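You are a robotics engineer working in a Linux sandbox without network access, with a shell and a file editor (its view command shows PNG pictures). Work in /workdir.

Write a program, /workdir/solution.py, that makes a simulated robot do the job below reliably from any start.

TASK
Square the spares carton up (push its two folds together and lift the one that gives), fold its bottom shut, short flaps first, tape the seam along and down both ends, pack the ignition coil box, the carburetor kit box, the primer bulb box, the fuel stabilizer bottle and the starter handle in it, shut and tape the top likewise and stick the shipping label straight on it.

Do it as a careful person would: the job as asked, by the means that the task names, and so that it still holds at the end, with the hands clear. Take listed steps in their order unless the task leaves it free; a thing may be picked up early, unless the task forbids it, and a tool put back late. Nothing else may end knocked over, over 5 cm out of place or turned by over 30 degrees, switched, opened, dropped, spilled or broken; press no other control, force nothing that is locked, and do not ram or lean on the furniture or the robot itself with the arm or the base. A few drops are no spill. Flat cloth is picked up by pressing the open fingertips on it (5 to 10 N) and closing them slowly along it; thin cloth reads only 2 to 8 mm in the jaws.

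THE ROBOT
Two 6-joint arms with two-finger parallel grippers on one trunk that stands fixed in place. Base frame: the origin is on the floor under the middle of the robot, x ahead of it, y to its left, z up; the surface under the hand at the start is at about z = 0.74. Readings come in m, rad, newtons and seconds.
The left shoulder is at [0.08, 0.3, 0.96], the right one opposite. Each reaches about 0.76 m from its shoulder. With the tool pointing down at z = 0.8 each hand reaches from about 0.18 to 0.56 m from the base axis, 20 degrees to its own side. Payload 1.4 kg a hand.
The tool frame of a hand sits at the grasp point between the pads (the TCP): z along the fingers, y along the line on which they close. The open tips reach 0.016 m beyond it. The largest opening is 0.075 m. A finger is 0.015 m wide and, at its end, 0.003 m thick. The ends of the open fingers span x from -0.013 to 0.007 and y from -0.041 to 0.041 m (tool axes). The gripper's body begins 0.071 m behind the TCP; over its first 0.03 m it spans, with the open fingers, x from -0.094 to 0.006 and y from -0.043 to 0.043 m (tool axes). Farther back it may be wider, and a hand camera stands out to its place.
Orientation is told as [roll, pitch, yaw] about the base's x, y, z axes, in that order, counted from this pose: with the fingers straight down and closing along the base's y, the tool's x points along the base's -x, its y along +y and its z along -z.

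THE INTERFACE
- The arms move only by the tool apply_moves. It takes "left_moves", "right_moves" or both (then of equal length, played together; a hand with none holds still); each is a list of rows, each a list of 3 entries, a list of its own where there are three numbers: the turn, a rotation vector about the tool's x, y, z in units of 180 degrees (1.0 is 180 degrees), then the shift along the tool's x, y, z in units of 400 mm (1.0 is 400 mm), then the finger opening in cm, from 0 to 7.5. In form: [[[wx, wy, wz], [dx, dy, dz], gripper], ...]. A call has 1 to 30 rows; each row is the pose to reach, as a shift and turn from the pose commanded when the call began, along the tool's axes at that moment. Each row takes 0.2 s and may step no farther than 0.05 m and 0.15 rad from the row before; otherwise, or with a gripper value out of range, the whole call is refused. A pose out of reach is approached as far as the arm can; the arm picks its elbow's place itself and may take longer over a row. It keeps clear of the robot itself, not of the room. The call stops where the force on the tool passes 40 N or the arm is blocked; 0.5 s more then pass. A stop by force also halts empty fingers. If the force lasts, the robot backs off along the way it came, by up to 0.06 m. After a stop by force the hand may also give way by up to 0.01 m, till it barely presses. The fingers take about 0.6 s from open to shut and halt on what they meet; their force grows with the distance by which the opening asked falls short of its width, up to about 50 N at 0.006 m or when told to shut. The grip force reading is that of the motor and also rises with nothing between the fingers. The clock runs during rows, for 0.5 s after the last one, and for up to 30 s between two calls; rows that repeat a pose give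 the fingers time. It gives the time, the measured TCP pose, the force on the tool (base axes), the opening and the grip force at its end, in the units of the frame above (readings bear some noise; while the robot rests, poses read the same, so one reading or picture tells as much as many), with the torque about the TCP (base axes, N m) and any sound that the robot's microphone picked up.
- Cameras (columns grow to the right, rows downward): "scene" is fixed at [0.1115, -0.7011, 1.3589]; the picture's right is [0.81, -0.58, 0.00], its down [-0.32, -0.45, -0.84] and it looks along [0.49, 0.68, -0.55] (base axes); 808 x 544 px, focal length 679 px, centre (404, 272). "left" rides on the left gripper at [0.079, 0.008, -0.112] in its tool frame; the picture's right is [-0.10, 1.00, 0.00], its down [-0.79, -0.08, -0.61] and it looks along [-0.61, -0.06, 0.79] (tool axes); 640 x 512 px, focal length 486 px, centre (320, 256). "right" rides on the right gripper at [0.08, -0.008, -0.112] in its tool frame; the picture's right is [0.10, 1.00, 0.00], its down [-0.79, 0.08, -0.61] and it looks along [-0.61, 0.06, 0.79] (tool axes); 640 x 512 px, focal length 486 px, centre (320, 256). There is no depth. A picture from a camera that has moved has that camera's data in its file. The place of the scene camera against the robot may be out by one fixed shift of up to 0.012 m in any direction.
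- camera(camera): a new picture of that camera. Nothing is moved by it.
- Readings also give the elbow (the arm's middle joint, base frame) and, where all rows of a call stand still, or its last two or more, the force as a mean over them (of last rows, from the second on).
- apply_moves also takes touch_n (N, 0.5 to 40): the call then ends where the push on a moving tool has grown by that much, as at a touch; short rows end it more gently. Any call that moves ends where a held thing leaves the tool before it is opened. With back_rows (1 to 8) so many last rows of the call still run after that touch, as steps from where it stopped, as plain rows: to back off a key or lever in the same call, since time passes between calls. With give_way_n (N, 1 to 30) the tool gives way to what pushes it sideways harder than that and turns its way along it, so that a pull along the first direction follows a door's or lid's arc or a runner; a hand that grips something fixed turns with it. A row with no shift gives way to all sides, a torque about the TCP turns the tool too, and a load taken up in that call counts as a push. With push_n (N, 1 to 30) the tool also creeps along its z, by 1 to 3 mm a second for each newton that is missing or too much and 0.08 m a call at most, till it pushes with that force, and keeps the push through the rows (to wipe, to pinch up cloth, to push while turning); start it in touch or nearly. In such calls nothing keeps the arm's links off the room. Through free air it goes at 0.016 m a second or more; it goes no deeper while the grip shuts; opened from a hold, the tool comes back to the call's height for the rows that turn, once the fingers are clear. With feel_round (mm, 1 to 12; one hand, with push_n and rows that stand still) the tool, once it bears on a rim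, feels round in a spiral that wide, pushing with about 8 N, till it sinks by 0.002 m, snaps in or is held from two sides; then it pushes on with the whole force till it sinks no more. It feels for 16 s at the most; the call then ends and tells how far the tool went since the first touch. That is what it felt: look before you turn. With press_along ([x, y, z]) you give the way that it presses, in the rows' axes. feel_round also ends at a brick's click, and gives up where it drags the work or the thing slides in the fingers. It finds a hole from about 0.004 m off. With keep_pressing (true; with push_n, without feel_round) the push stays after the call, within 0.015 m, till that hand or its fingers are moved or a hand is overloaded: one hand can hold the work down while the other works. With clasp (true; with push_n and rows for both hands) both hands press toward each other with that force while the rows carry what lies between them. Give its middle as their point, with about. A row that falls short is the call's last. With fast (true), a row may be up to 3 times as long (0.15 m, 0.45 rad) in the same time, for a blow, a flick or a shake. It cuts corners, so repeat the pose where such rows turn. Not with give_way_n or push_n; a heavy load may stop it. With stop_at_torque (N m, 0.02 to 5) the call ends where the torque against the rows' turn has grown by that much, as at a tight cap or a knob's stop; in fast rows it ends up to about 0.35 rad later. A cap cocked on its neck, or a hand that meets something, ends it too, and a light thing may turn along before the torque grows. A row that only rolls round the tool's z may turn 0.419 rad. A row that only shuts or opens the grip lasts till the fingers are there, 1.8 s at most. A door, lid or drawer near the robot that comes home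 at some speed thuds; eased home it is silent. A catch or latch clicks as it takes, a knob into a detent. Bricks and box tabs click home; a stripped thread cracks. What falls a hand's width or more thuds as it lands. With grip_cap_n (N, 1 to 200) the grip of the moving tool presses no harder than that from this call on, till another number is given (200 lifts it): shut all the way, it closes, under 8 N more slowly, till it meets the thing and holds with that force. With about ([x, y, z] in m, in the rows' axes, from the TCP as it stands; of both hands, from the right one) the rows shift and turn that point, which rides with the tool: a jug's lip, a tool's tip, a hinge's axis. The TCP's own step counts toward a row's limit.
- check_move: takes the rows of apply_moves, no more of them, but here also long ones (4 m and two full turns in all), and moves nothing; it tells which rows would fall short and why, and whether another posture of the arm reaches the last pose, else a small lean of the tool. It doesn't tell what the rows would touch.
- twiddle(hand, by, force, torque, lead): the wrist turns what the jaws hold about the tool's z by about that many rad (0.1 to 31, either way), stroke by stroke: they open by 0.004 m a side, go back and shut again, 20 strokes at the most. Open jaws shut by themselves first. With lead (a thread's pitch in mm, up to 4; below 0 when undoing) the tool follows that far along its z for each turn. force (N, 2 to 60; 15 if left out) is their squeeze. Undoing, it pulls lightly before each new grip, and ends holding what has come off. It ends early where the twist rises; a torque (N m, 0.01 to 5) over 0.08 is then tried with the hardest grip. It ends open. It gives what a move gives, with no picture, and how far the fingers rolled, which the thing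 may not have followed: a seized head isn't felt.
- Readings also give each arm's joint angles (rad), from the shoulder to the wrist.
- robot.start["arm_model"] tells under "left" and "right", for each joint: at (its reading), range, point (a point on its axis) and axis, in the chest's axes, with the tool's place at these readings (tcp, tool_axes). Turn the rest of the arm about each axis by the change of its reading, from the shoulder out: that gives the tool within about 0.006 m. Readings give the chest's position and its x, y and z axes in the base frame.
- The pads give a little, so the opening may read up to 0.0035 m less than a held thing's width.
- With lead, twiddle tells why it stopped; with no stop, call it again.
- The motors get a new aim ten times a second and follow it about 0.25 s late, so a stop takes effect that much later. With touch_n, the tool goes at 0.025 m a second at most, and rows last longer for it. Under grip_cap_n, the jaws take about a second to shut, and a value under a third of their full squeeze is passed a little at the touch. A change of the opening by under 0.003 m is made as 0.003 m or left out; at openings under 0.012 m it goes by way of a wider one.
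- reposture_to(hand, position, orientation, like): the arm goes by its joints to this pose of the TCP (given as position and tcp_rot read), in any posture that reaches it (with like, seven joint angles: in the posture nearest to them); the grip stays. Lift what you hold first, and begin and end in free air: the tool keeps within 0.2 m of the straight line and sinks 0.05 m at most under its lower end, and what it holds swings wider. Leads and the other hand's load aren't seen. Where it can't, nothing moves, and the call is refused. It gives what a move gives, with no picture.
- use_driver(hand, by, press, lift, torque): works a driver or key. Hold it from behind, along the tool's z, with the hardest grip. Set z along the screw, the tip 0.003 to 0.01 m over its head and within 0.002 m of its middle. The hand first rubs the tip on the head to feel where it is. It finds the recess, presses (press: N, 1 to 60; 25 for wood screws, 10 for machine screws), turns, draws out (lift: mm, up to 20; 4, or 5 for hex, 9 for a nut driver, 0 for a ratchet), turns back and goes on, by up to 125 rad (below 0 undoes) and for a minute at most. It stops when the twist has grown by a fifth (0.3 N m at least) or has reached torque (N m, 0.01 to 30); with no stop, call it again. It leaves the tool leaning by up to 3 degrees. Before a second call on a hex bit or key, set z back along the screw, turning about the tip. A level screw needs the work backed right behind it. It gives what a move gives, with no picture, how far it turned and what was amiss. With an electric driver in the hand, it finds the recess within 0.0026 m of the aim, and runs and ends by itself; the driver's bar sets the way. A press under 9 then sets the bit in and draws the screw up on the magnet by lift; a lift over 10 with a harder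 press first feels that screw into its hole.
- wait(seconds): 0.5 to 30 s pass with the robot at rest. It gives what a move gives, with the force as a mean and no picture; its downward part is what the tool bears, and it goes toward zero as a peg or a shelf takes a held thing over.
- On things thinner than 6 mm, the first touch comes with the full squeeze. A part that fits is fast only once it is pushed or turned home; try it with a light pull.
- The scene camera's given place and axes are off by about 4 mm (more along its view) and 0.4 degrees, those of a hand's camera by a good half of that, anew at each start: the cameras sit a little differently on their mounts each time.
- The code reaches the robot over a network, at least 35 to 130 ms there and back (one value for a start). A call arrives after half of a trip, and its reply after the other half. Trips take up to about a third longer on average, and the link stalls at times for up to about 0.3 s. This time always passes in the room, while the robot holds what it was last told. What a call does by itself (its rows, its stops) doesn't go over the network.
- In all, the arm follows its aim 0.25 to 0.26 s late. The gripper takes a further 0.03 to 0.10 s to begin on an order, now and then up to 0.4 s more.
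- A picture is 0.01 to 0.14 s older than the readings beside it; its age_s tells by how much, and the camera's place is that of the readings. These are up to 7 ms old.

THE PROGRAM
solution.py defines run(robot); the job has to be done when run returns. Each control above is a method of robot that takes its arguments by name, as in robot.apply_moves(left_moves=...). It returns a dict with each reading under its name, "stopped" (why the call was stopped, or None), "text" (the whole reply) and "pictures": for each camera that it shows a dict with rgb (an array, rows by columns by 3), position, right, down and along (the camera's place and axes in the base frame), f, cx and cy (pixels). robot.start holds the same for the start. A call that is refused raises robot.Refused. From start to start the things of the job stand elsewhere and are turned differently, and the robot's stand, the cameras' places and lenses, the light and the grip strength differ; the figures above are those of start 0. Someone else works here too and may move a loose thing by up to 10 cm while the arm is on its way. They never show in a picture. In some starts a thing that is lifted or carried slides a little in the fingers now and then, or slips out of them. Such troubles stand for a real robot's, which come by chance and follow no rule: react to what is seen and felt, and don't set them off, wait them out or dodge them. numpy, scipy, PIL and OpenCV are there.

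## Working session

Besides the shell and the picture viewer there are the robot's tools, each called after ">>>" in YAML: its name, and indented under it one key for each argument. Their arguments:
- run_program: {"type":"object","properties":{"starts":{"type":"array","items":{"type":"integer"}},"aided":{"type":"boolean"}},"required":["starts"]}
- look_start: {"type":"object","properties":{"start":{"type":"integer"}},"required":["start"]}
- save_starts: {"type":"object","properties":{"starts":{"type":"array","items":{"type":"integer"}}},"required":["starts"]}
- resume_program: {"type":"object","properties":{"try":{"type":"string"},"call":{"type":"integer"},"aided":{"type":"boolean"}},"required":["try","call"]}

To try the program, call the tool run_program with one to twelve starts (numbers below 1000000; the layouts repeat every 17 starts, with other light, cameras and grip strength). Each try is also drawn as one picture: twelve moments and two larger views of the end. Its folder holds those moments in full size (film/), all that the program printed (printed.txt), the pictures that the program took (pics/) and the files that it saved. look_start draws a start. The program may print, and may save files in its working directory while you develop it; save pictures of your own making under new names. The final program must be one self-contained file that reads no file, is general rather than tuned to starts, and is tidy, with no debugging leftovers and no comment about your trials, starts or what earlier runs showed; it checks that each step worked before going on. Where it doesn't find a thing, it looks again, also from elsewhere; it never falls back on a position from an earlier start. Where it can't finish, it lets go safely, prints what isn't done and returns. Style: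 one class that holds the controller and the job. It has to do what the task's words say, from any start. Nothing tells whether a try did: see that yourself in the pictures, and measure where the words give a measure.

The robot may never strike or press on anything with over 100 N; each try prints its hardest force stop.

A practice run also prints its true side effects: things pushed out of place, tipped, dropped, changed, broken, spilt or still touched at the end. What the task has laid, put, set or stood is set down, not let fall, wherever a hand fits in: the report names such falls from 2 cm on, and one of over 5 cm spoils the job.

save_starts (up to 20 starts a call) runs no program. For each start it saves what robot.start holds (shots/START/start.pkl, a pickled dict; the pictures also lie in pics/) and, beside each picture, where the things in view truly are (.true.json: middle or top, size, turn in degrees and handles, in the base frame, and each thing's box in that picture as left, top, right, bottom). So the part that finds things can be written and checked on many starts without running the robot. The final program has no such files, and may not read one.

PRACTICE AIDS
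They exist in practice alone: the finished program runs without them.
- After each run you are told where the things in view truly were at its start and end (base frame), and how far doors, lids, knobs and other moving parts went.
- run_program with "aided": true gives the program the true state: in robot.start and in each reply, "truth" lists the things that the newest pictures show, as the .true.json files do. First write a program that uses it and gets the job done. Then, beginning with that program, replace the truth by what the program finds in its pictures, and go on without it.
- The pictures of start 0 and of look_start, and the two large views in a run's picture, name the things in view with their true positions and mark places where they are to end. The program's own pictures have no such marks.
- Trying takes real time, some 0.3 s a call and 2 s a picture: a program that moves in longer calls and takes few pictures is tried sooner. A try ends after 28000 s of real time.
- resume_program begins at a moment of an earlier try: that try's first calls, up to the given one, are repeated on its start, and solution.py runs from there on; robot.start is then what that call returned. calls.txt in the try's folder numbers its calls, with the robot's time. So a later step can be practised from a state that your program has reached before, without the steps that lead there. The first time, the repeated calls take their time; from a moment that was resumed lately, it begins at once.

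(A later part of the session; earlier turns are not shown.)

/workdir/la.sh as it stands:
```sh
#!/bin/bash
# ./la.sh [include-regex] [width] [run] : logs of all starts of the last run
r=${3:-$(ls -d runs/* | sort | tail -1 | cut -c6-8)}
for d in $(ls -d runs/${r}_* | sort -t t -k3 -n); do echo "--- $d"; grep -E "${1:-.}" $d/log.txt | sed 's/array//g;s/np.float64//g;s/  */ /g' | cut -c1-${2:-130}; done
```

```bash
cd /workdir; ./la.sh "Trouble|Not done|label seen|Traceback|   tape #" 150 075
```

```text
--- runs/075_start17
Trouble: the starter handle has slipped out of the left hand
 tape #408 [0.2 0.14 0.41 0.31 0.66 0.67 0.66 0.67 0.66 0.66 0.67 0.66 0.67 0.66 0.56]
 tape #843 [0.38 0.39 0.42 0.36 0.62 0.64 0.64 0.65 0.64 0.65 0.64 0.67 0.67 0.52 0.52]
 label seen [ 0.0026 -0.0005 -2.2871] 1.0 108 -13.0
--- runs/075_start18
Trouble: the carburetor kit box wasn't where it had been
 tape #356 [0.38 0.26 0.33 0.22 nan 0.26 0.25 nan nan 0.57 0.6 0.63 0.64 0.65 0.66]
Trouble: the tape gun wasn't gripped as it should be
Trouble: the tape gun wasn't gripped as it should be
Trouble: the tape gun wasn't where it had been
 tape #826 [ nan nan 0.25 0.21 0.66 0.66 0.65 0.67 0.64 0.65 0.64 0.64 0.64 0.45 0.49]
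 label seen [ 0.0069 0.0046 -1.2401] 0.96 93 -15.0
--- runs/075_start19
 tape #332 [0.34 0.29 0.36 0.33 0.64 0.22 0.22 0.21 0.61 0.58 0.62 0.63 0.65 0.64 0.66]
 tape #723 [ nan nan 0.26 0.26 0.67 0.65 0.65 0.66 0.65 0.66 0.66 0.36 0.39 0.38 0.41]
 label seen [-0.0078 0.0113 -0.0424] 0.93 114 -11.0
--- runs/075_start21
 tape #342 [0.31 nan 0.39 0.28 0.67 0.69 0.67 0.66 0.67 0.66 0.69 0.67 0.67 0.69 0.56]
 tape #768 [ nan nan 0.26 0.21 0.66 0.67 0.66 0.65 0.66 0.67 0.67 0.65 0.46 0.48 0.49]
 label seen [-0.0063 -0.0049 0.1067] 1.0 103 -5.0
--- runs/075_start23
 tape #315 [0.24 nan 0.46 0.41 0.69 0.67 0.67 0.66 0.67 0.67 0.65 0.66 0.67 0.67 0.57]
 tape #759 [ nan nan 0.43 0.41 0.68 0.66 0.66 0.67 0.65 0.66 0.67 0.44 0.44 0.46 0.49]
 label seen [-0.0034 -0.0054 0.1212] 0.86 94 -26.0
--- runs/075_start25
 tape #378 [0.4 0.32 0.28 0.21 nan nan 0.22 0.23 0.22 0.57 0.63 0.61 0.66 0.67 0.66]
Trouble: stopped in row 1 (left hand): the force on the tool passed its limit at 43 N (the readings are from after the stop); the commanded pose is no
Trouble: the starter handle isn't to be seen
Trouble: the starter handle isn't to be seen
Trouble: the starter handle isn't to be seen
Trouble: the starter handle isn't to be seen
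Trouble: the starter handle isn't to be seen
Trouble: the starter handle isn't to be seen
Not done: packing the starter handle, folding the top's short flaps, folding the top's long flaps, taping the top, labelling the carton, checking the 
--- runs/075_start26
Trouble: the short flaps didn't go down
Trouble: the short flaps didn't go down
 tape #334 [0.38 0.36 0.35 0.23 0.68 0.66 0.64 0.62 0.61 0.52 0.56 0.58 0.62 0.62 0.64]
 tape #785 [0.44 0.28 0.24 0.21 0.65 0.66 0.67 0.66 0.58 0.6 0.61 0.61 0.62 0.59 0.62]
 label seen [ 0.0022 -0.0017 -2.1402] 0.91 99 -12.0
--- runs/075_start27
 tape #389 [0.22 0.18 0.59 0.56 0.67 0.65 0.67 0.66 0.66 0.58 0.59 0.62 0.63 0.64 0.66]
Trouble: the carburetor kit box wasn't gripped as it should be
Trouble: the carburetor kit box wasn't where it had been
 tape #823 [ nan nan 0.3 0.27 0.65 0.66 0.64 0.64 0.66 0.67 0.65 0.66 0.43 0.43 0.47]
 label seen [ 0.0021 -0.0025 -1.0712] 0.87 100 -12.0
--- runs/075_start28
 tape #328 [0.31 0.25 0.31 0.22 nan 0.22 0.22 0.22 0.53 0.57 0.59 0.62 0.64 0.64 0.64]
Trouble: the starter handle wasn't where it had been
Trouble: the long flaps didn't go down
Trouble: the long flaps didn't go down
Trouble: the long flaps didn't go down
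Trouble: the long flaps didn't go down
Trouble: the long flaps didn't go down
Trouble: the long flaps didn't go down
Trouble: the long flaps didn't go down
Not done: folding the top's long flaps, taping the top, labelling the carton, checking the label
--- runs/075_start29
 tape #352 [0.26 nan 0.42 0.34 0.67 0.67 0.67 0.66 0.67 0.65 0.66 0.66 0.66 0.66 0.52]
Trouble: the primer bulb box wasn't gripped as it should be
Trouble: the primer bulb box wasn't where it had been
 tape #780 [0.4 nan 0.29 0.24 0.66 0.65 0.65 0.65 0.66 0.67 0.67 0.35 0.35 0.36 0.41]
 label seen [-0.0022 -0.0016 0.0297] 0.81 96 -8.0
--- runs/075_start30
 tape #347 [ nan nan 0.41 0.33 0.69 0.67 0.67 0.64 0.64 0.64 0.65 0.67 0.67 0.7 0.56]
 tape #759 [ nan nan 0.38 0.38 0.65 0.66 0.65 0.64 0.65 0.66 0.64 0.46 0.46 0.47 0.5 ]
 label seen [ 0.0015 -0.0037 -0.6678] 0.73 96 -28.0
--- runs/075_start31
 tape #350 [0.42 0.36 0.34 0.28 nan 0.32 0.32 0.31 0.29 0.52 0.57 0.61 0.63 0.64 0.65]
Trouble: the primer bulb box wasn't gripped as it should be
Trouble: the primer bulb box wasn't where it had been
Trouble: the primer bulb box wasn't gripped as it should be
Trouble: the primer bulb box wasn't gripped as it should be
Trouble: the primer bulb box wasn't gripped as it should be
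Trouble: the primer bulb box wasn't gripped as it should be
Trouble: the primer bulb box wasn't gripped as it should be
Not done: packing the primer bulb box, packing the starter handle, folding the top's short flaps, folding the top's long flaps, taping the top, labell
```

```bash
cd /workdir; sed -n '1,/MARK folding the bottom.s short/p' runs/075_start21/log.txt | grep -E "find carton|carry|==|lift|MARK|calibrated|Trouble|drag plan carton" | cut -c1-190
```

```text
   calibrated 19 0.85
   calibrated 19 0.99
   calibrated 19 0.85
   calibrated 19 0.85
   calibrated 32 0.77
MARK finding the things call 75 t 175.2 cpu 36
   drag plan carton [-0.0167  0.097  -8.558 ] [ -0.0747   0.0898 -13.2599] 0.29
   find carton #139 -7 -1 0 mm -2.6 deg sk 2/2 0.85 281 | -7 -1 0 mm -2.6 deg sk 2/2 0.85 281
   drag plan carton [0. 0. 0.] [0. 0. 0.] -0.14
   lift 2: r 0.1531 skew 4 [-2.5 19.  -3. ] [4.5 1.1 1.8]
   lift 10: r 0.1532 skew 11 [-2.8 18.2 -2.7] [4.5 1.4 1.6]
   lift 25: r 0.1528 skew 26 [-3.1 16.4 -6.9] [5.1 0.9 2. ]
   lift 45: r 0.1531 skew 46 [-2.3 11.2 -9.5] [4.9 0.8 1.7]
   lift 70: r 0.1533 skew 69 [-2.   6.3 -9.5] [6.  0.7 2.5]
   lift 100: r 0.1549 skew 96 [ -2.1   2.8 -16.5] [6.9 2.1 2.5]
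== handover #159 at [0.39  0.071 0.82 ] x -80.9 z [0.99 0.16 0.02] skew 100 bot [1 0 0 0] top [? 0 ? 0]
== alone #163 at [0.391 0.073 0.817] x -80.7 z [0.99 0.16 0.  ] skew 101 bot [1 0 0 0] top [? 0 0 0]
== over #165 at [0.38  0.106 0.816] x -79.0 z [ 0.98  0.19 -0.  ] skew 135 bot [? 0 0 0] top [? 0 0 0]
   find carton #172 0 -9 -0 mm -2.6 deg sk 88/88 0.94 198 | -50 -17 -0 mm -2.2 deg sk 88/88 0.53 174
MARK squaring the carton up call 172 t 318.4 cpu 46
   carry [0.39 0.  ] -90 [ 0. -0. -1.] 0.47 (array([-1., -0., -0.]), {'left': ((210), (52), (0), (0)), 'right': ((156), (58), (180), (18))})
   find carton #185 0 -3 -0 mm -0.1 deg sk 95/84 0.89 174 | 49 -6 45 mm -1.8 deg sk 92/84 0.23 230
   carry [0.39 0.  ] -90 [ 0.  0. -1.] 0.47 (array([-1., -0., -0.]), {'left': ((210), (52), (0), (0)), 'right': ((156), (58), (180), (0))})
   find carton #198 3 -4 -1 mm -0.0 deg sk 95/85 0.93 313 | -48 -2 -46 mm 3.6 deg sk 92/85 0.44 167
== bent #211 at [ 0.387 -0.002  0.864] x -93.4 z [-0. -0.  1.] skew 87 bot [? 0 2 0] top [-1 99 -1 103]
   find carton #218 -0 -3 -1 mm -0.1 deg sk 93/87 0.98 231 | -0 -3 -1 mm -0.1 deg sk 93/87 0.98 231
== bent #230 at [ 0.389 -0.002  0.864] x -93.4 z [0. 0. 1.] skew 87 bot [? 0 ? 0] top [? 147 -1 156]
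   find carton #237 1 -2 -1 mm -0.0 deg sk 92/87 0.95 276 | 1 -2 -1 mm -0.0 deg sk 92/87 0.95 275
MARK folding the bottom's short flaps call 237 t 428.5 cpu 55
```

```bash
cd /workdir; wc src/*.py; ls runs | tail -30
```

```text
   212   1371   9306 src/a_geo.py
   210   1585  11230 src/b_things.py
   242   1887  13944 src/c_see.py
   376   2447  20495 src/d_move.py
   277   1954  16699 src/e_look.py
   268   2010  16934 src/f_arrange.py
   104    787   6233 src/f_square.py
   219   1618  13357 src/g_job.py
   140    977   7903 src/h_tape.py
   119    812   7229 src/i_pack.py
    67    255   2658 src/j_run.py
   113    844   6843 src/z_dev.py
  2347  16547 132831 total
073_start3
073_start4
073_start6
073_start7
073_start8
073_start9
074_start1
074_start10
074_start11
074_start12
074_start14
074_start16
074_start3
074_start4
074_start5
074_start6
074_start7
074_start8
075_start17
075_start18
075_start19
075_start21
075_start23
075_start25
075_start26
075_start27
075_start28
075_start29
075_start30
075_start31
```

```bash
cd /workdir; cat src/a_geo.py src/b_things.py
```

```text
"""Squares a flat carton up, shuts and tapes its bottom, packs it, shuts and tapes its top and labels it."""
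import re
from functools import cache, reduce
from itertools import product
from types import SimpleNamespace

import cv2
import numpy as np
from scipy.optimize import least_squares
from scipy.spatial.transform import Rotation

HANDS = ("left", "right")
SIDE = {"left": 1, "right": -1}
OTHER = {"left": "right", "right": "left"}
X, Y, UP = np.eye(3)
ZERO = np.zeros(3)
DOWN = np.diag([-1.0, 1.0, -1.0])
CUBE = np.array(list(product((-1, 0, 1), repeat=3)))
TABLE = 0.74

# The arms: which of the seven readings are real joints, how stiff they are (N m / rad), the lag that
# their friction leaves (rad) and how far they give beyond what their motors read (rad / N m).
JOINTS = [0, 1, 3, 4, 5, 6]
STIFFNESS = np.array([80.0, 80.0, 80.0, 10.0, 10.0, 10.0])
FRICTION = np.array([0.007, 0.007, 0.010, 0.009, 0.007, 0.009])
FLEX = np.radians([0.09, 0.09, 0.12, 0.3, 0.3, 0.3])
TIP = np.array([-0.003, 0.0, 0.016])
COLUMN, ARM_BALLS = np.array([0.06, 0.3, 0.0]), 11


# ---------------------------------------------------------------- geometry

def vec(*values):
    return np.array(values, float)


def norm(v):
    return np.linalg.norm(v, axis=-1)


def unit(v):
    return v / (norm(v)[..., None] + 1e-12)


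def sin(degrees):
    return np.sin(np.radians(degrees))


def cos(degrees):
    return np.cos(np.radians(degrees))


def wrap(degrees, period=360):
    return (degrees + period / 2) % period - period / 2


def heading(v):
    return np.degrees(np.arctan2(v[1], v[0]))


def level(degrees):
    """The level unit vector with this heading."""
    return vec(cos(degrees), sin(degrees), 0)


def turn(rotvec):
    return Rotation.from_rotvec(rotvec).as_matrix()


def about(axis, degrees):
    return turn(np.multiply.outer(np.radians(degrees), axis))


def rotvec_of(R):
    return Rotation.from_matrix(R).as_rotvec()


def frame(z, x):
    """The axes with z as given and x as near to the given as can be."""
    z = unit(z)
    x = unit(x - z * (x @ z))
    return np.stack([x, np.cross(z, x), z], 1)


def box_distance(points, boxes):
    """Signed distances of points (..., 3) from boxes (centre, axes, half sizes): (..., boxes)."""
    centre, axes, half = (np.array(part) for part in zip(*boxes))
    local = points @ axes.transpose(1, 0, 2).reshape(3, -1) - np.einsum("bi,bij->bj", centre, axes).ravel()
    out = np.abs(local.reshape(*points.shape[:-1], -1, 3)) - half
    beyond = np.maximum(out, 0)
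    return np.sqrt(np.einsum("...i,...i", beyond, beyond)) + np.minimum(out.max(-1), 0)


def moved(boxes, origin, axes):
    return [(origin + axes @ c, axes @ R, half) for c, R, half in boxes]


# ---------------------------------------------------------------- arms

def make_arm(model, chest, chest_axes):
    """An arm's geometry in the base frame, with its errors: joint offsets (6), base shift (3), camera mount (6)."""
    axis = unit(np.array(model["axis"])[JOINTS] @ chest_axes)
    return SimpleNamespace(
        at=np.array(model["at"])[JOINTS], range=np.array(model["range"])[JOINTS],
        point=np.array(model["point"])[JOINTS] @ chest_axes + chest, axis=axis,
        skew=np.array([np.cross(np.eye(3), a) for a in axis]),
        tcp=np.array(model["tcp"]) @ chest_axes + chest,
        tool=Rotation.from_matrix((np.array(model["tool_axes"]) @ chest_axes).T).as_matrix(), error=np.zeros(15))


def forward(arm, q):
    """For joint angles (n, 6): the tool's places and axes, and a point on each joint's axis and its direction."""
    d = np.atleast_2d(q) - arm.at
    R, t = np.broadcast_to(np.eye(3), (len(d), 3, 3)), np.zeros((len(d), 3))
    points, axes = [], []
    for i, K in enumerate(arm.skew):
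        points.append(R @ arm.point[i] + t)
        axes.append(R @ arm.axis[i])
        R = R @ (np.eye(3) + np.sin(d[:, i, None, None]) * K + (1 - np.cos(d[:, i, None, None])) * (K @ K))
        t = points[-1] - R @ arm.point[i]
    return R @ arm.tcp + t, R @ arm.tool, np.stack(points, 1), np.stack(axes, 1)


def inverse(arm, p, R):
    """Joint angles for tool poses (n, 3), (n, 3, 3) in closed form, and how far inside their ranges they lie."""
    p, R = np.atleast_2d(p), R.reshape(-1, 3, 3)
    across, z0 = arm.axis[1], arm.tool[:, 2]
    out0 = np.cross(across, UP)

    def planar(v):
        return v @ out0 + 1j * v[2]

    wrist0 = arm.point[5] + arm.axis[5] * ((arm.point[4] - arm.point[5]) @ arm.axis[5])
    upper, fore = planar(arm.point[2] - arm.point[1]), planar(arm.point[3] - arm.point[2])
    wrist = p + R @ (arm.tool.T @ (wrist0 - arm.tcp)) - arm.point[0]
    swing = np.arctan2(wrist[:, 1], wrist[:, 0])
    out = np.stack([np.cos(swing), np.sin(swing), 0 * swing], 1)
    z = R[:, :, 2]
    pitch = -np.angle(((z * out).sum(1) + 1j * z[:, 2]) / planar(z0))
    span = ((wrist * out).sum(1) + 1j * wrist[:, 2] - planar(wrist0 - arm.point[3]) * np.exp(-1j * pitch)
            - planar(arm.point[1] - arm.point[0]))
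    stretch = (abs(span) ** 2 - abs(upper) ** 2 - abs(fore) ** 2) / (2 * abs(upper) * abs(fore))
    elbow = np.arccos(np.clip(stretch, -1, 1)) + np.angle(fore / upper)
    shoulder = -np.angle(span / (upper + fore * np.exp(-1j * elbow)))
    yaw = np.arcsin(np.clip((z * np.cross(UP, out)).sum(1), -1, 1)) - np.arcsin(z0 @ across)
    link = planar(arm.axis[4]) * np.exp(-1j * pitch)
    link = out * link.real[:, None] + UP * link.imag[:, None]
    roll = np.angle((arm.axis[4] @ (arm.tool[:, 0] + 1j * arm.tool[:, 1])) / (link * (R[:, :, 0] + 1j * R[:, :, 1])).sum(1))
    q = arm.at + np.stack([
        np.sign(arm.axis[0, 2]) * (swing - np.arctan2(out0[1], out0[0])), shoulder, elbow, pitch - shoulder - elbow,
        yaw * np.sign(np.cross(arm.axis[4], z0) @ across), roll * np.sign(arm.axis[5] @ z0)], 1)
    middle = arm.range.mean(1)
    q = (q - middle + np.pi) % (2 * np.pi) - np.pi + middle
    margin = np.minimum(q - arm.range[:, 0], arm.range[:, 1] - q).min(1)
    return q, np.min([margin, 1.2 * (0.99 - stretch), 3 * (norm(wrist[:, :2]) - 0.06)], 0)


def joint_torques(points, axes, at, force):
    """The torques about the joints of a force (n, 3) that acts at (n, 3)."""
    return (np.cross(axes, at[:, None] - points) * np.reshape(force, (-1, 1, 3))).sum(2)


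def own_weight(arm, q):
    """The torques of the arm's own weight about its joints."""
    p, R, P, A = forward(arm, q)
    lumps = np.stack([(P[:, 1] + P[:, 2]) / 2, P[:, 2], (P[:, 2] + P[:, 3]) / 2, P[:, 3], P[:, 4], P[:, 5],
                      p + R @ vec(-0.04, 0, -0.08)], 1)
    mass = (vec(2, 2, 3, 3, 4, 5, 6) > np.arange(6)[:, None]) * vec(1, 0.4, 0.6, 0.4, 0.4, 0.4, 0.7)
    lever = mass @ lumps - mass.sum(1)[:, None] * P
    return -9.81 * (A[..., 0] * lever[..., 1] - A[..., 1] * lever[..., 0])


def hand_balls(side, opening):
    """Balls (x, y, z, radius) in the tool's axes that fill the hand; the first four are the fingertips."""
    gap = opening / 200
    balls = [(x, s * (gap + 0.0015), 0.0135, 0.0025) for s in (-1, 1) for x in (-0.006, 0.0)]
    for z, back, radius in ((0.003, -0.011, 0.003), (-0.008, -0.016, 0.004), (-0.02, -0.03, 0.006),
                            (-0.034, -0.05, 0.008), (-0.048, -0.068, 0.01), (-0.062, -0.086, 0.011)):
        for x in np.linspace(back + radius, 0.006 - radius, int((0.006 - back) / (2.6 * radius)) + 1):
            balls += [(x, s * (gap + radius), z, radius) for s in (-1, 1)]
    balls += [(x, y, -0.086, 0.017) for x in (-0.079, -0.044, -0.009) for y in (-0.029, 0, 0.029)]
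    balls += [(-0.044, 0, -0.115, 0.034), (-0.044, 0, -0.15, 0.034)]
    balls += [(0.01, side * 0.004, -0.125, 0.012), (0.035, side * 0.006, -0.125, 0.009),
              (0.058, side * 0.007, -0.124, 0.009), (0.087, side * 0.008, -0.123, 0.021)]
    return np.array(balls)


def arm_balls(arm, q, carried):
    """Centres (n, m, 3) and radii (m) of the balls that fill the hand with what it carries, and the arm."""
    p, R, P, A = forward(arm, q)
    upper, fore = P[:, 2] - P[:, 1], P[:, 3] - P[:, 2]
    crank = 0.06 * unit(np.cross(fore, A[:, 1]))
    wrist = p + R @ vec(-0.044, 0, -0.167)
    links = [P[:, 1] + f * upper for f in (0.3, 0.55, 0.8, 1.0)]
    links += [P[:, 2] + f * fore + (1 - f) * crank for f in (0.2, 0.4, 0.6, 0.8, 1.0)]
    links += [(P[:, 3] + wrist) / 2, wrist + 0.055 * unit(P[:, 4] - wrist)]
    centres = np.concatenate([p[:, None] + carried[:, :3] @ R.transpose(0, 2, 1), np.stack(links, 1)], 1)
    return centres + arm.error[6:9], np.r_[carried[:, 3], 0.04, 0.04, 0.04, 0.048, 0.048, np.full(6, 0.038)]


def tool_turns(step=10, rolls=24):
    """Tool orientations spread evenly over all that point down or about level."""
    count = int(41253 / step ** 2)
    height = 1 - 2 * (np.arange(count) + 0.5) / count
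    aims = [frame(level(137.508 * i) * np.sqrt(1 - h * h) + h * UP, X + 0.01 * Y) for i, h in enumerate(height) if h < 0.1]
    return (np.array(aims)[:, None] @ turn(np.outer(np.arange(rolls) * 2 * np.pi / rolls, UP))).reshape(-1, 3, 3)


def touching(point, normal, R):
    """The TCP's place at which the shut fingertips, turned as R (..., 3, 3), touch a face at this point."""
    reach = 0.004 * np.abs(normal @ R[..., 0].T) + 0.003 * np.abs(normal @ R[..., 1].T)
    return point - R @ TIP + np.multiply.outer(reach, normal)


# ---------------------------------------------------------------- the things of the job

LENGTH, WIDTH, HEIGHT, CARD, FLAP = 0.21, 0.15, 0.096, 0.0035, 0.075
FLAT = vec((LENGTH + WIDTH) / 2 + CARD, HEIGHT / 2 + FLAP, 1)
BOTTOM, TOP = 0, 1
LONG, SHORT = (0, 2), (1, 3)
CREASE = (0.3, 0.23)
FURNITURE = [(vec(0.5, 0, TABLE - 0.05), np.eye(3), vec(0.6, 0.9, 0.05)),
             (vec(0.05, 0, 0.8), np.eye(3), vec(0.125, 0.445, 0.065)),
             (vec(0, 0, 1.3), np.eye(3), vec(0.05, 0.05, 0.5))]

# The tape gun as it lies on its side: x from the handle to the roller, z up from the table. The roller's middle is
# given as it sags when the gun is held by its handle.
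ROLLER, ROLLER_RADIUS = vec(0.1425, -0.048, 0.024), 0.012
ROLL, HANDLE = vec(0.039, 0.008, 0.031), vec(-0.0875, -0.0185, 0.0285)
GUN_BOXES = [(HANDLE, np.eye(3), vec(0.066, 0.011, 0.017)), (ROLL, np.eye(3), vec(0.05, 0.05, 0.027)),
             (vec(0.115, -0.027, 0.028), about(UP, -40), vec(0.047, 0.017, 0.028))]
GUN_BALLS = np.array([(*(HANDLE + x * X), 0.018) for x in (-0.05, -0.02, 0.01, 0.04)]
                     + [(*(ROLL + 0.036 * level(a) + z * UP), 0.018) for a in range(0, 360, 45) for z in (-0.012, 0.012)]
                     + [(*(ROLLER + vec(x, y, z)), 0.012) for x, y in ((0, 0), (-0.022, 0.016), (-0.045, 0.025))
                        for z in (-0.011, 0.007, 0.021)])
GUN_GRASP = vec(-0.04, -0.0185, 0.023), np.diag([1.0, -1.0, -1.0])

# How far the roller goes down the ends and how near to an edge, how hard it presses, and how the gun's nose
# leads (degrees) at places along the seam.
LEGS, BRINK, ROLLER_FORCE = 0.046, 0.01, 5.5
LEANS = [-0.1, -0.02, 0.1, 0.12], [0, -5, -44, -48]


def make_spare(size, slot, stretch, width):
    size = vec(*size)
    balls = np.c_[CUBE[1::3] * (size - size[2]) / 2 + size[2] / 2 * UP, np.full(9, size[2] / 2 + 0.002)]
    return SimpleNamespace(size=size, slot=vec(*slot), stretch=stretch, width=width, squeeze=15, weight=0.7,
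                           middle=size[2] / 2 * UP, balls=balls)


# The spares in the order of packing: the size (the jaws close along y), the place on the carton's floor (along,
# across, up), and the stretch of x and the width at which to grip. What is tall goes to the middle, so that the
# short flaps can be creased down into the carton.
SPARES = {"carburetor kit box": make_spare((0.075, 0.048, 0.024), (-0.045, -0.032, 0), (-0.024, 0.024), 0.048),
          "fuel stabilizer bottle": make_spare((0.088, 0.044, 0.026), (0.046, -0.032, 0), (-0.026, 0.006), 0.044),
          "ignition coil box": make_spare((0.085, 0.052, 0.036), (0, 0.031, 0), (-0.02, 0.02), 0.052),
          "primer bulb box": make_spare((0.05, 0.04, 0.032), (0, -0.037, 0.026), (-0.008, 0.008), 0.04),
          "starter handle": make_spare((0.044, 0.078, 0.02), (0, 0.027, 0.036), (0.01, 0.01), 0.026)}
WARES = SPARES | {"tape gun": SimpleNamespace(width=0.023, squeeze=200, weight=4.5, middle=vec(0.022, -0.006, 0.028), balls=GUN_BALLS)}

# The label's feeder has its front toward -y, and the label juts out over it.
LABEL, LABEL_END, PEEL = vec(0.076, 0.114, 0), vec(0, -0.083, 0.075), vec(0, -0.072, 0.054)
PINCH, LABEL_ASIDE = 0.014, 0.028
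LABEL_BOX = (LABEL_END + LABEL[1] / 2 * Y, np.eye(3), LABEL / 2 + 0.0002 * UP)
SHAPES = {name: [(spare.size[2] / 2 * UP, np.eye(3), spare.size / 2)] for name, spare in SPARES.items()}
SHAPES["starter handle"] = [(vec(-0.012, 0, 0.01), np.eye(3), vec(0.01, 0.039, 0.01)),
                            (vec(0.01, 0, 0.01), np.eye(3), vec(0.012, 0.0105, 0.008))]
SHAPES["tape gun"] = GUN_BOXES
SHAPES["label feeder"] = [(0.0375 * UP, np.eye(3), vec(0.06, 0.059, 0.0375)), LABEL_BOX]
SHAPES["leaflet"] = [(vec(0, -0.048, 0.133), about(X, 70), vec(0.21, 0.141, 0.003)),
                     (vec(0, 0.03, 0.09), np.eye(3), vec(0.15, 0.065, 0.09))]
SHAPES["unknown"] = [(vec(0.3, 0, 0.8), np.eye(3), vec(0.8, 0.9, 0.05)), (vec(0.7, 0, 0.8), np.eye(3), vec(0.36, 0.9, 0.2))]


def disc(centre, radius, half_height):
    return [(centre, about(UP, a), vec(radius * cos(11), radius * sin(15), half_height)) for a in range(0, 180, 30)]


# What the things look like: their parts, each with its colours. The first colour tells the thing from the others.
LOOKS = {name: [([(*SHAPES[name][0][:2], SHAPES[name][0][2] - 0.0006)], key + " grey white")]
         for name, key in zip(SPARES, ("green", "red", "blue", "orange card", "dark"))}
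LOOKS["fuel stabilizer bottle"] = [([(vec(-0.01, 0, 0.013), np.eye(3), vec(0.0335, 0.0215, 0.0105)),
                                     (vec(0.0335, 0, 0.013), np.eye(3), vec(0.0095, 0.0087, 0.008))], "red grey white"),
                                   ([(vec(-0.01, 0, 0.025), np.eye(3), vec(0.0245, 0.0137, 0.001))], "white")]
LOOKS["starter handle"] = [([(vec(-0.012, 0, 0.0115), np.eye(3), vec(0.0085, 0.0365, 0.005))]
                            + [(vec(0.008, s * 0.005, 0.011), about(UP, -s * 17), vec(0.012, 0.005, 0.005)) for s in (-1, 1)], "dark")]
LOOKS["leaflet"] = [(SHAPES["leaflet"][:1], "white card")]
LOOKS["label feeder"] = [([(vec(0, 0.003, 0.0365), np.eye(3), vec(0.0575, 0.053, 0.036)), LABEL_BOX], "dark grey white"),
                         ([LABEL_BOX], "white")]
LOOKS["tape gun"] = [([(HANDLE, np.eye(3), vec(0.065, 0.01, 0.015))], "red"), (disc(ROLL, 0.053, 0.024), "card red orange")]


def make_thing(origin, axes):
    return SimpleNamespace(origin=origin, axes=axes)


def make_carton(origin, axes, skew=90.0):
    """A carton: x along it, z to its top, the front wall at +y. Flaps: bottom and top of front, right, back, left."""
    return SimpleNamespace(origin=origin, axes=axes, skew=skew, flaps=np.zeros((2, 4)), taped=())


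def altered(thing, **changes):
    return SimpleNamespace(**{**vars(thing), **changes})


def shifted(thing, change):
    """The thing, shifted by x, y and turned about the upright by so many degrees."""
    return altered(thing, origin=thing.origin + vec(*change[:2], 0), axes=about(UP, change[2]) @ thing.axes)


def bent(carton, end, flaps, angle):
    angles = carton.flaps.copy()
    angles[end, list(flaps)] = angle
    return altered(carton, flaps=angles)


def walls(carton):
    """For each wall: its middle, the direction along it, the direction into the carton and half its length."""
    rise = WIDTH * vec(cos(carton.skew), -sin(carton.skew), 0)
    a, b = -LENGTH / 2 * X, LENGTH / 2 * X
    corners = carton.origin + (np.array([a, b, b + rise, a + rise, a]) - rise / 2) @ carton.axes.T
    along = unit(np.diff(corners, axis=0))
    inward = np.cross(along, carton.axes[:, 2])
    return (corners[:-1] + corners[1:]) / 2 - inward * CARD / 2, along, inward, vec(LENGTH, WIDTH, LENGTH, WIDTH) / 2


def flap_frame(carton, end, wall, angle):
    """A flap's hinge, the direction from there to its edge, and its outer face's normal."""
    middle, _, inward, _ = walls(carton)
    out = (2 * end - 1) * carton.axes[:, 2]
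    hinge = middle[wall] + out * (HEIGHT / 2 - CARD * (wall % 2))
    return hinge, out * cos(angle) + inward[wall] * sin(angle), out * sin(angle) - inward[wall] * cos(angle)


def panels(carton):
    """The four walls, the four bottom flaps and the four top flaps as boxes."""
    middle, along, inward, half = walls(carton)
    z, rim = carton.axes[:, 2], HEIGHT / 2 - CARD * (np.arange(4) % 2)
    boxes = [(middle[i], np.stack([along[i], z, inward[i]], 1), vec(half[i], rim[i], CARD / 2)) for i in range(4)]
    for end, i in product((BOTTOM, TOP), range(4)):
        out, c, s = (2 * end - 1) * z, cos(carton.flaps[end, i]), sin(carton.flaps[end, i])
        edge = out * c + inward[i] * s
        boxes.append((middle[i] + out * rim[i] + edge * FLAP / 2, np.stack([along[i], edge, out * s - inward[i] * c], 1),
                      vec(half[i] - 0.003, FLAP / 2, CARD / 2)))
    return boxes


def lowest(boxes):
    return min(c[2] - np.abs(R[2]) @ half for c, R, half in boxes)


def standing(carton, **changes):
    """The carton, changed, at the height at which it rests on the table."""
    carton = altered(carton, **changes)
    return altered(carton, origin=carton.origin + (TABLE - lowest(panels(carton))) * UP)


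def flat_carton(x, y, bearing):
    """The carton as it lies flat on its front wall; the fold that gives points along the bearing."""
    return standing(make_carton(vec(x, y, 0), about(UP, bearing) @ about(X, -90), 2.0))


def opened(carton, skew):
    """The carton with its walls at this angle and its front wall where it was."""
    return altered(carton, skew=skew, origin=carton.origin + walls(carton)[0][0] - walls(altered(carton, skew=skew))[0][0])


def parts_of(name, thing):
    """What a thing looks like where it is: boxes and their colours."""
    if name == "carton":
        return [(panels(thing), "card")]
    return [(moved(boxes, thing.origin, thing.axes), colours) for boxes, colours in LOOKS[name]]


def lying(name, spot, axes, floor=TABLE):
    """A thing that is turned so and rests on a floor, with its origin over the spot."""
    return make_thing(vec(*spot[:2], floor - lowest(moved(SHAPES[name], ZERO, axes))), axes)


def twins(name, thing):
    """The poses in which a spare looks much as in this one."""
    flipped = altered(thing, origin=thing.origin + thing.axes @ (-0.024 * X * (name == "starter handle")))
    return [shifted(thing, (0, 0, 90)), shifted(flipped, (0, 0, 180))] * bool(name in SPARES and thing.axes[2, 2] > 0.5)


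def apart(a, b):
    """How far two poses of a small thing differ."""
    return norm(a.origin - b.origin) + 0.04 * norm(rotvec_of(a.axes.T @ b.axes))


def gripping(thing, grasp):
    """The tool's pose for a grasp, which is its place and axes in the thing's own."""
    return thing.origin + thing.axes @ grasp[0], thing.axes @ grasp[1]


def seam(carton, toward=150):
    """The middle of the carton's upper face, and the direction along it."""
    along = level(heading(carton.axes[:, 0]))
    return carton.origin + (HEIGHT + CARD) / 2 * UP, along * np.sign(along @ level(toward))


def tape_way(carton):
    """The roller's way up one end, along the seam and down the other: on each face its first and last spot, and the normal."""
    top, along = seam(carton)
    first, last = top - (LENGTH / 2 + CARD) * along, top + (LENGTH / 2 + CARD) * along
    return [(first - LEGS * UP, first - BRINK * UP, -along), (first + BRINK * along, last - BRINK * along, UP),
            (last - BRINK * UP, last - LEGS * UP, along)]


def gun_pose(grasp, carton, spot, normal, gap=0.0, lean=None):
    """The tool pose that puts the roller over a spot of the carton, with the gun's nose leading by lean degrees."""
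    (top, along), roller = seam(carton), spot + (ROLLER_RADIUS + gap) * normal
    lean = np.interp((roller - top) @ along, *LEANS) if lean is None else lean
    axes = frame(np.cross(UP, along), along * sin(lean) - UP * cos(lean))
    return gripping(make_thing(roller - axes @ ROLLER, axes), grasp)


def gun_poses(grasp, carton):
    """Tool poses all along the tape's way."""
    way = tape_way(carton)
    return [gun_pose(grasp, carton, way[0][0], way[0][2], 0.01)] + [
        gun_pose(grasp, carton, spot, normal) for first, last, normal in way for spot in np.linspace(first, last, 5 if normal[2] else 2)]
```

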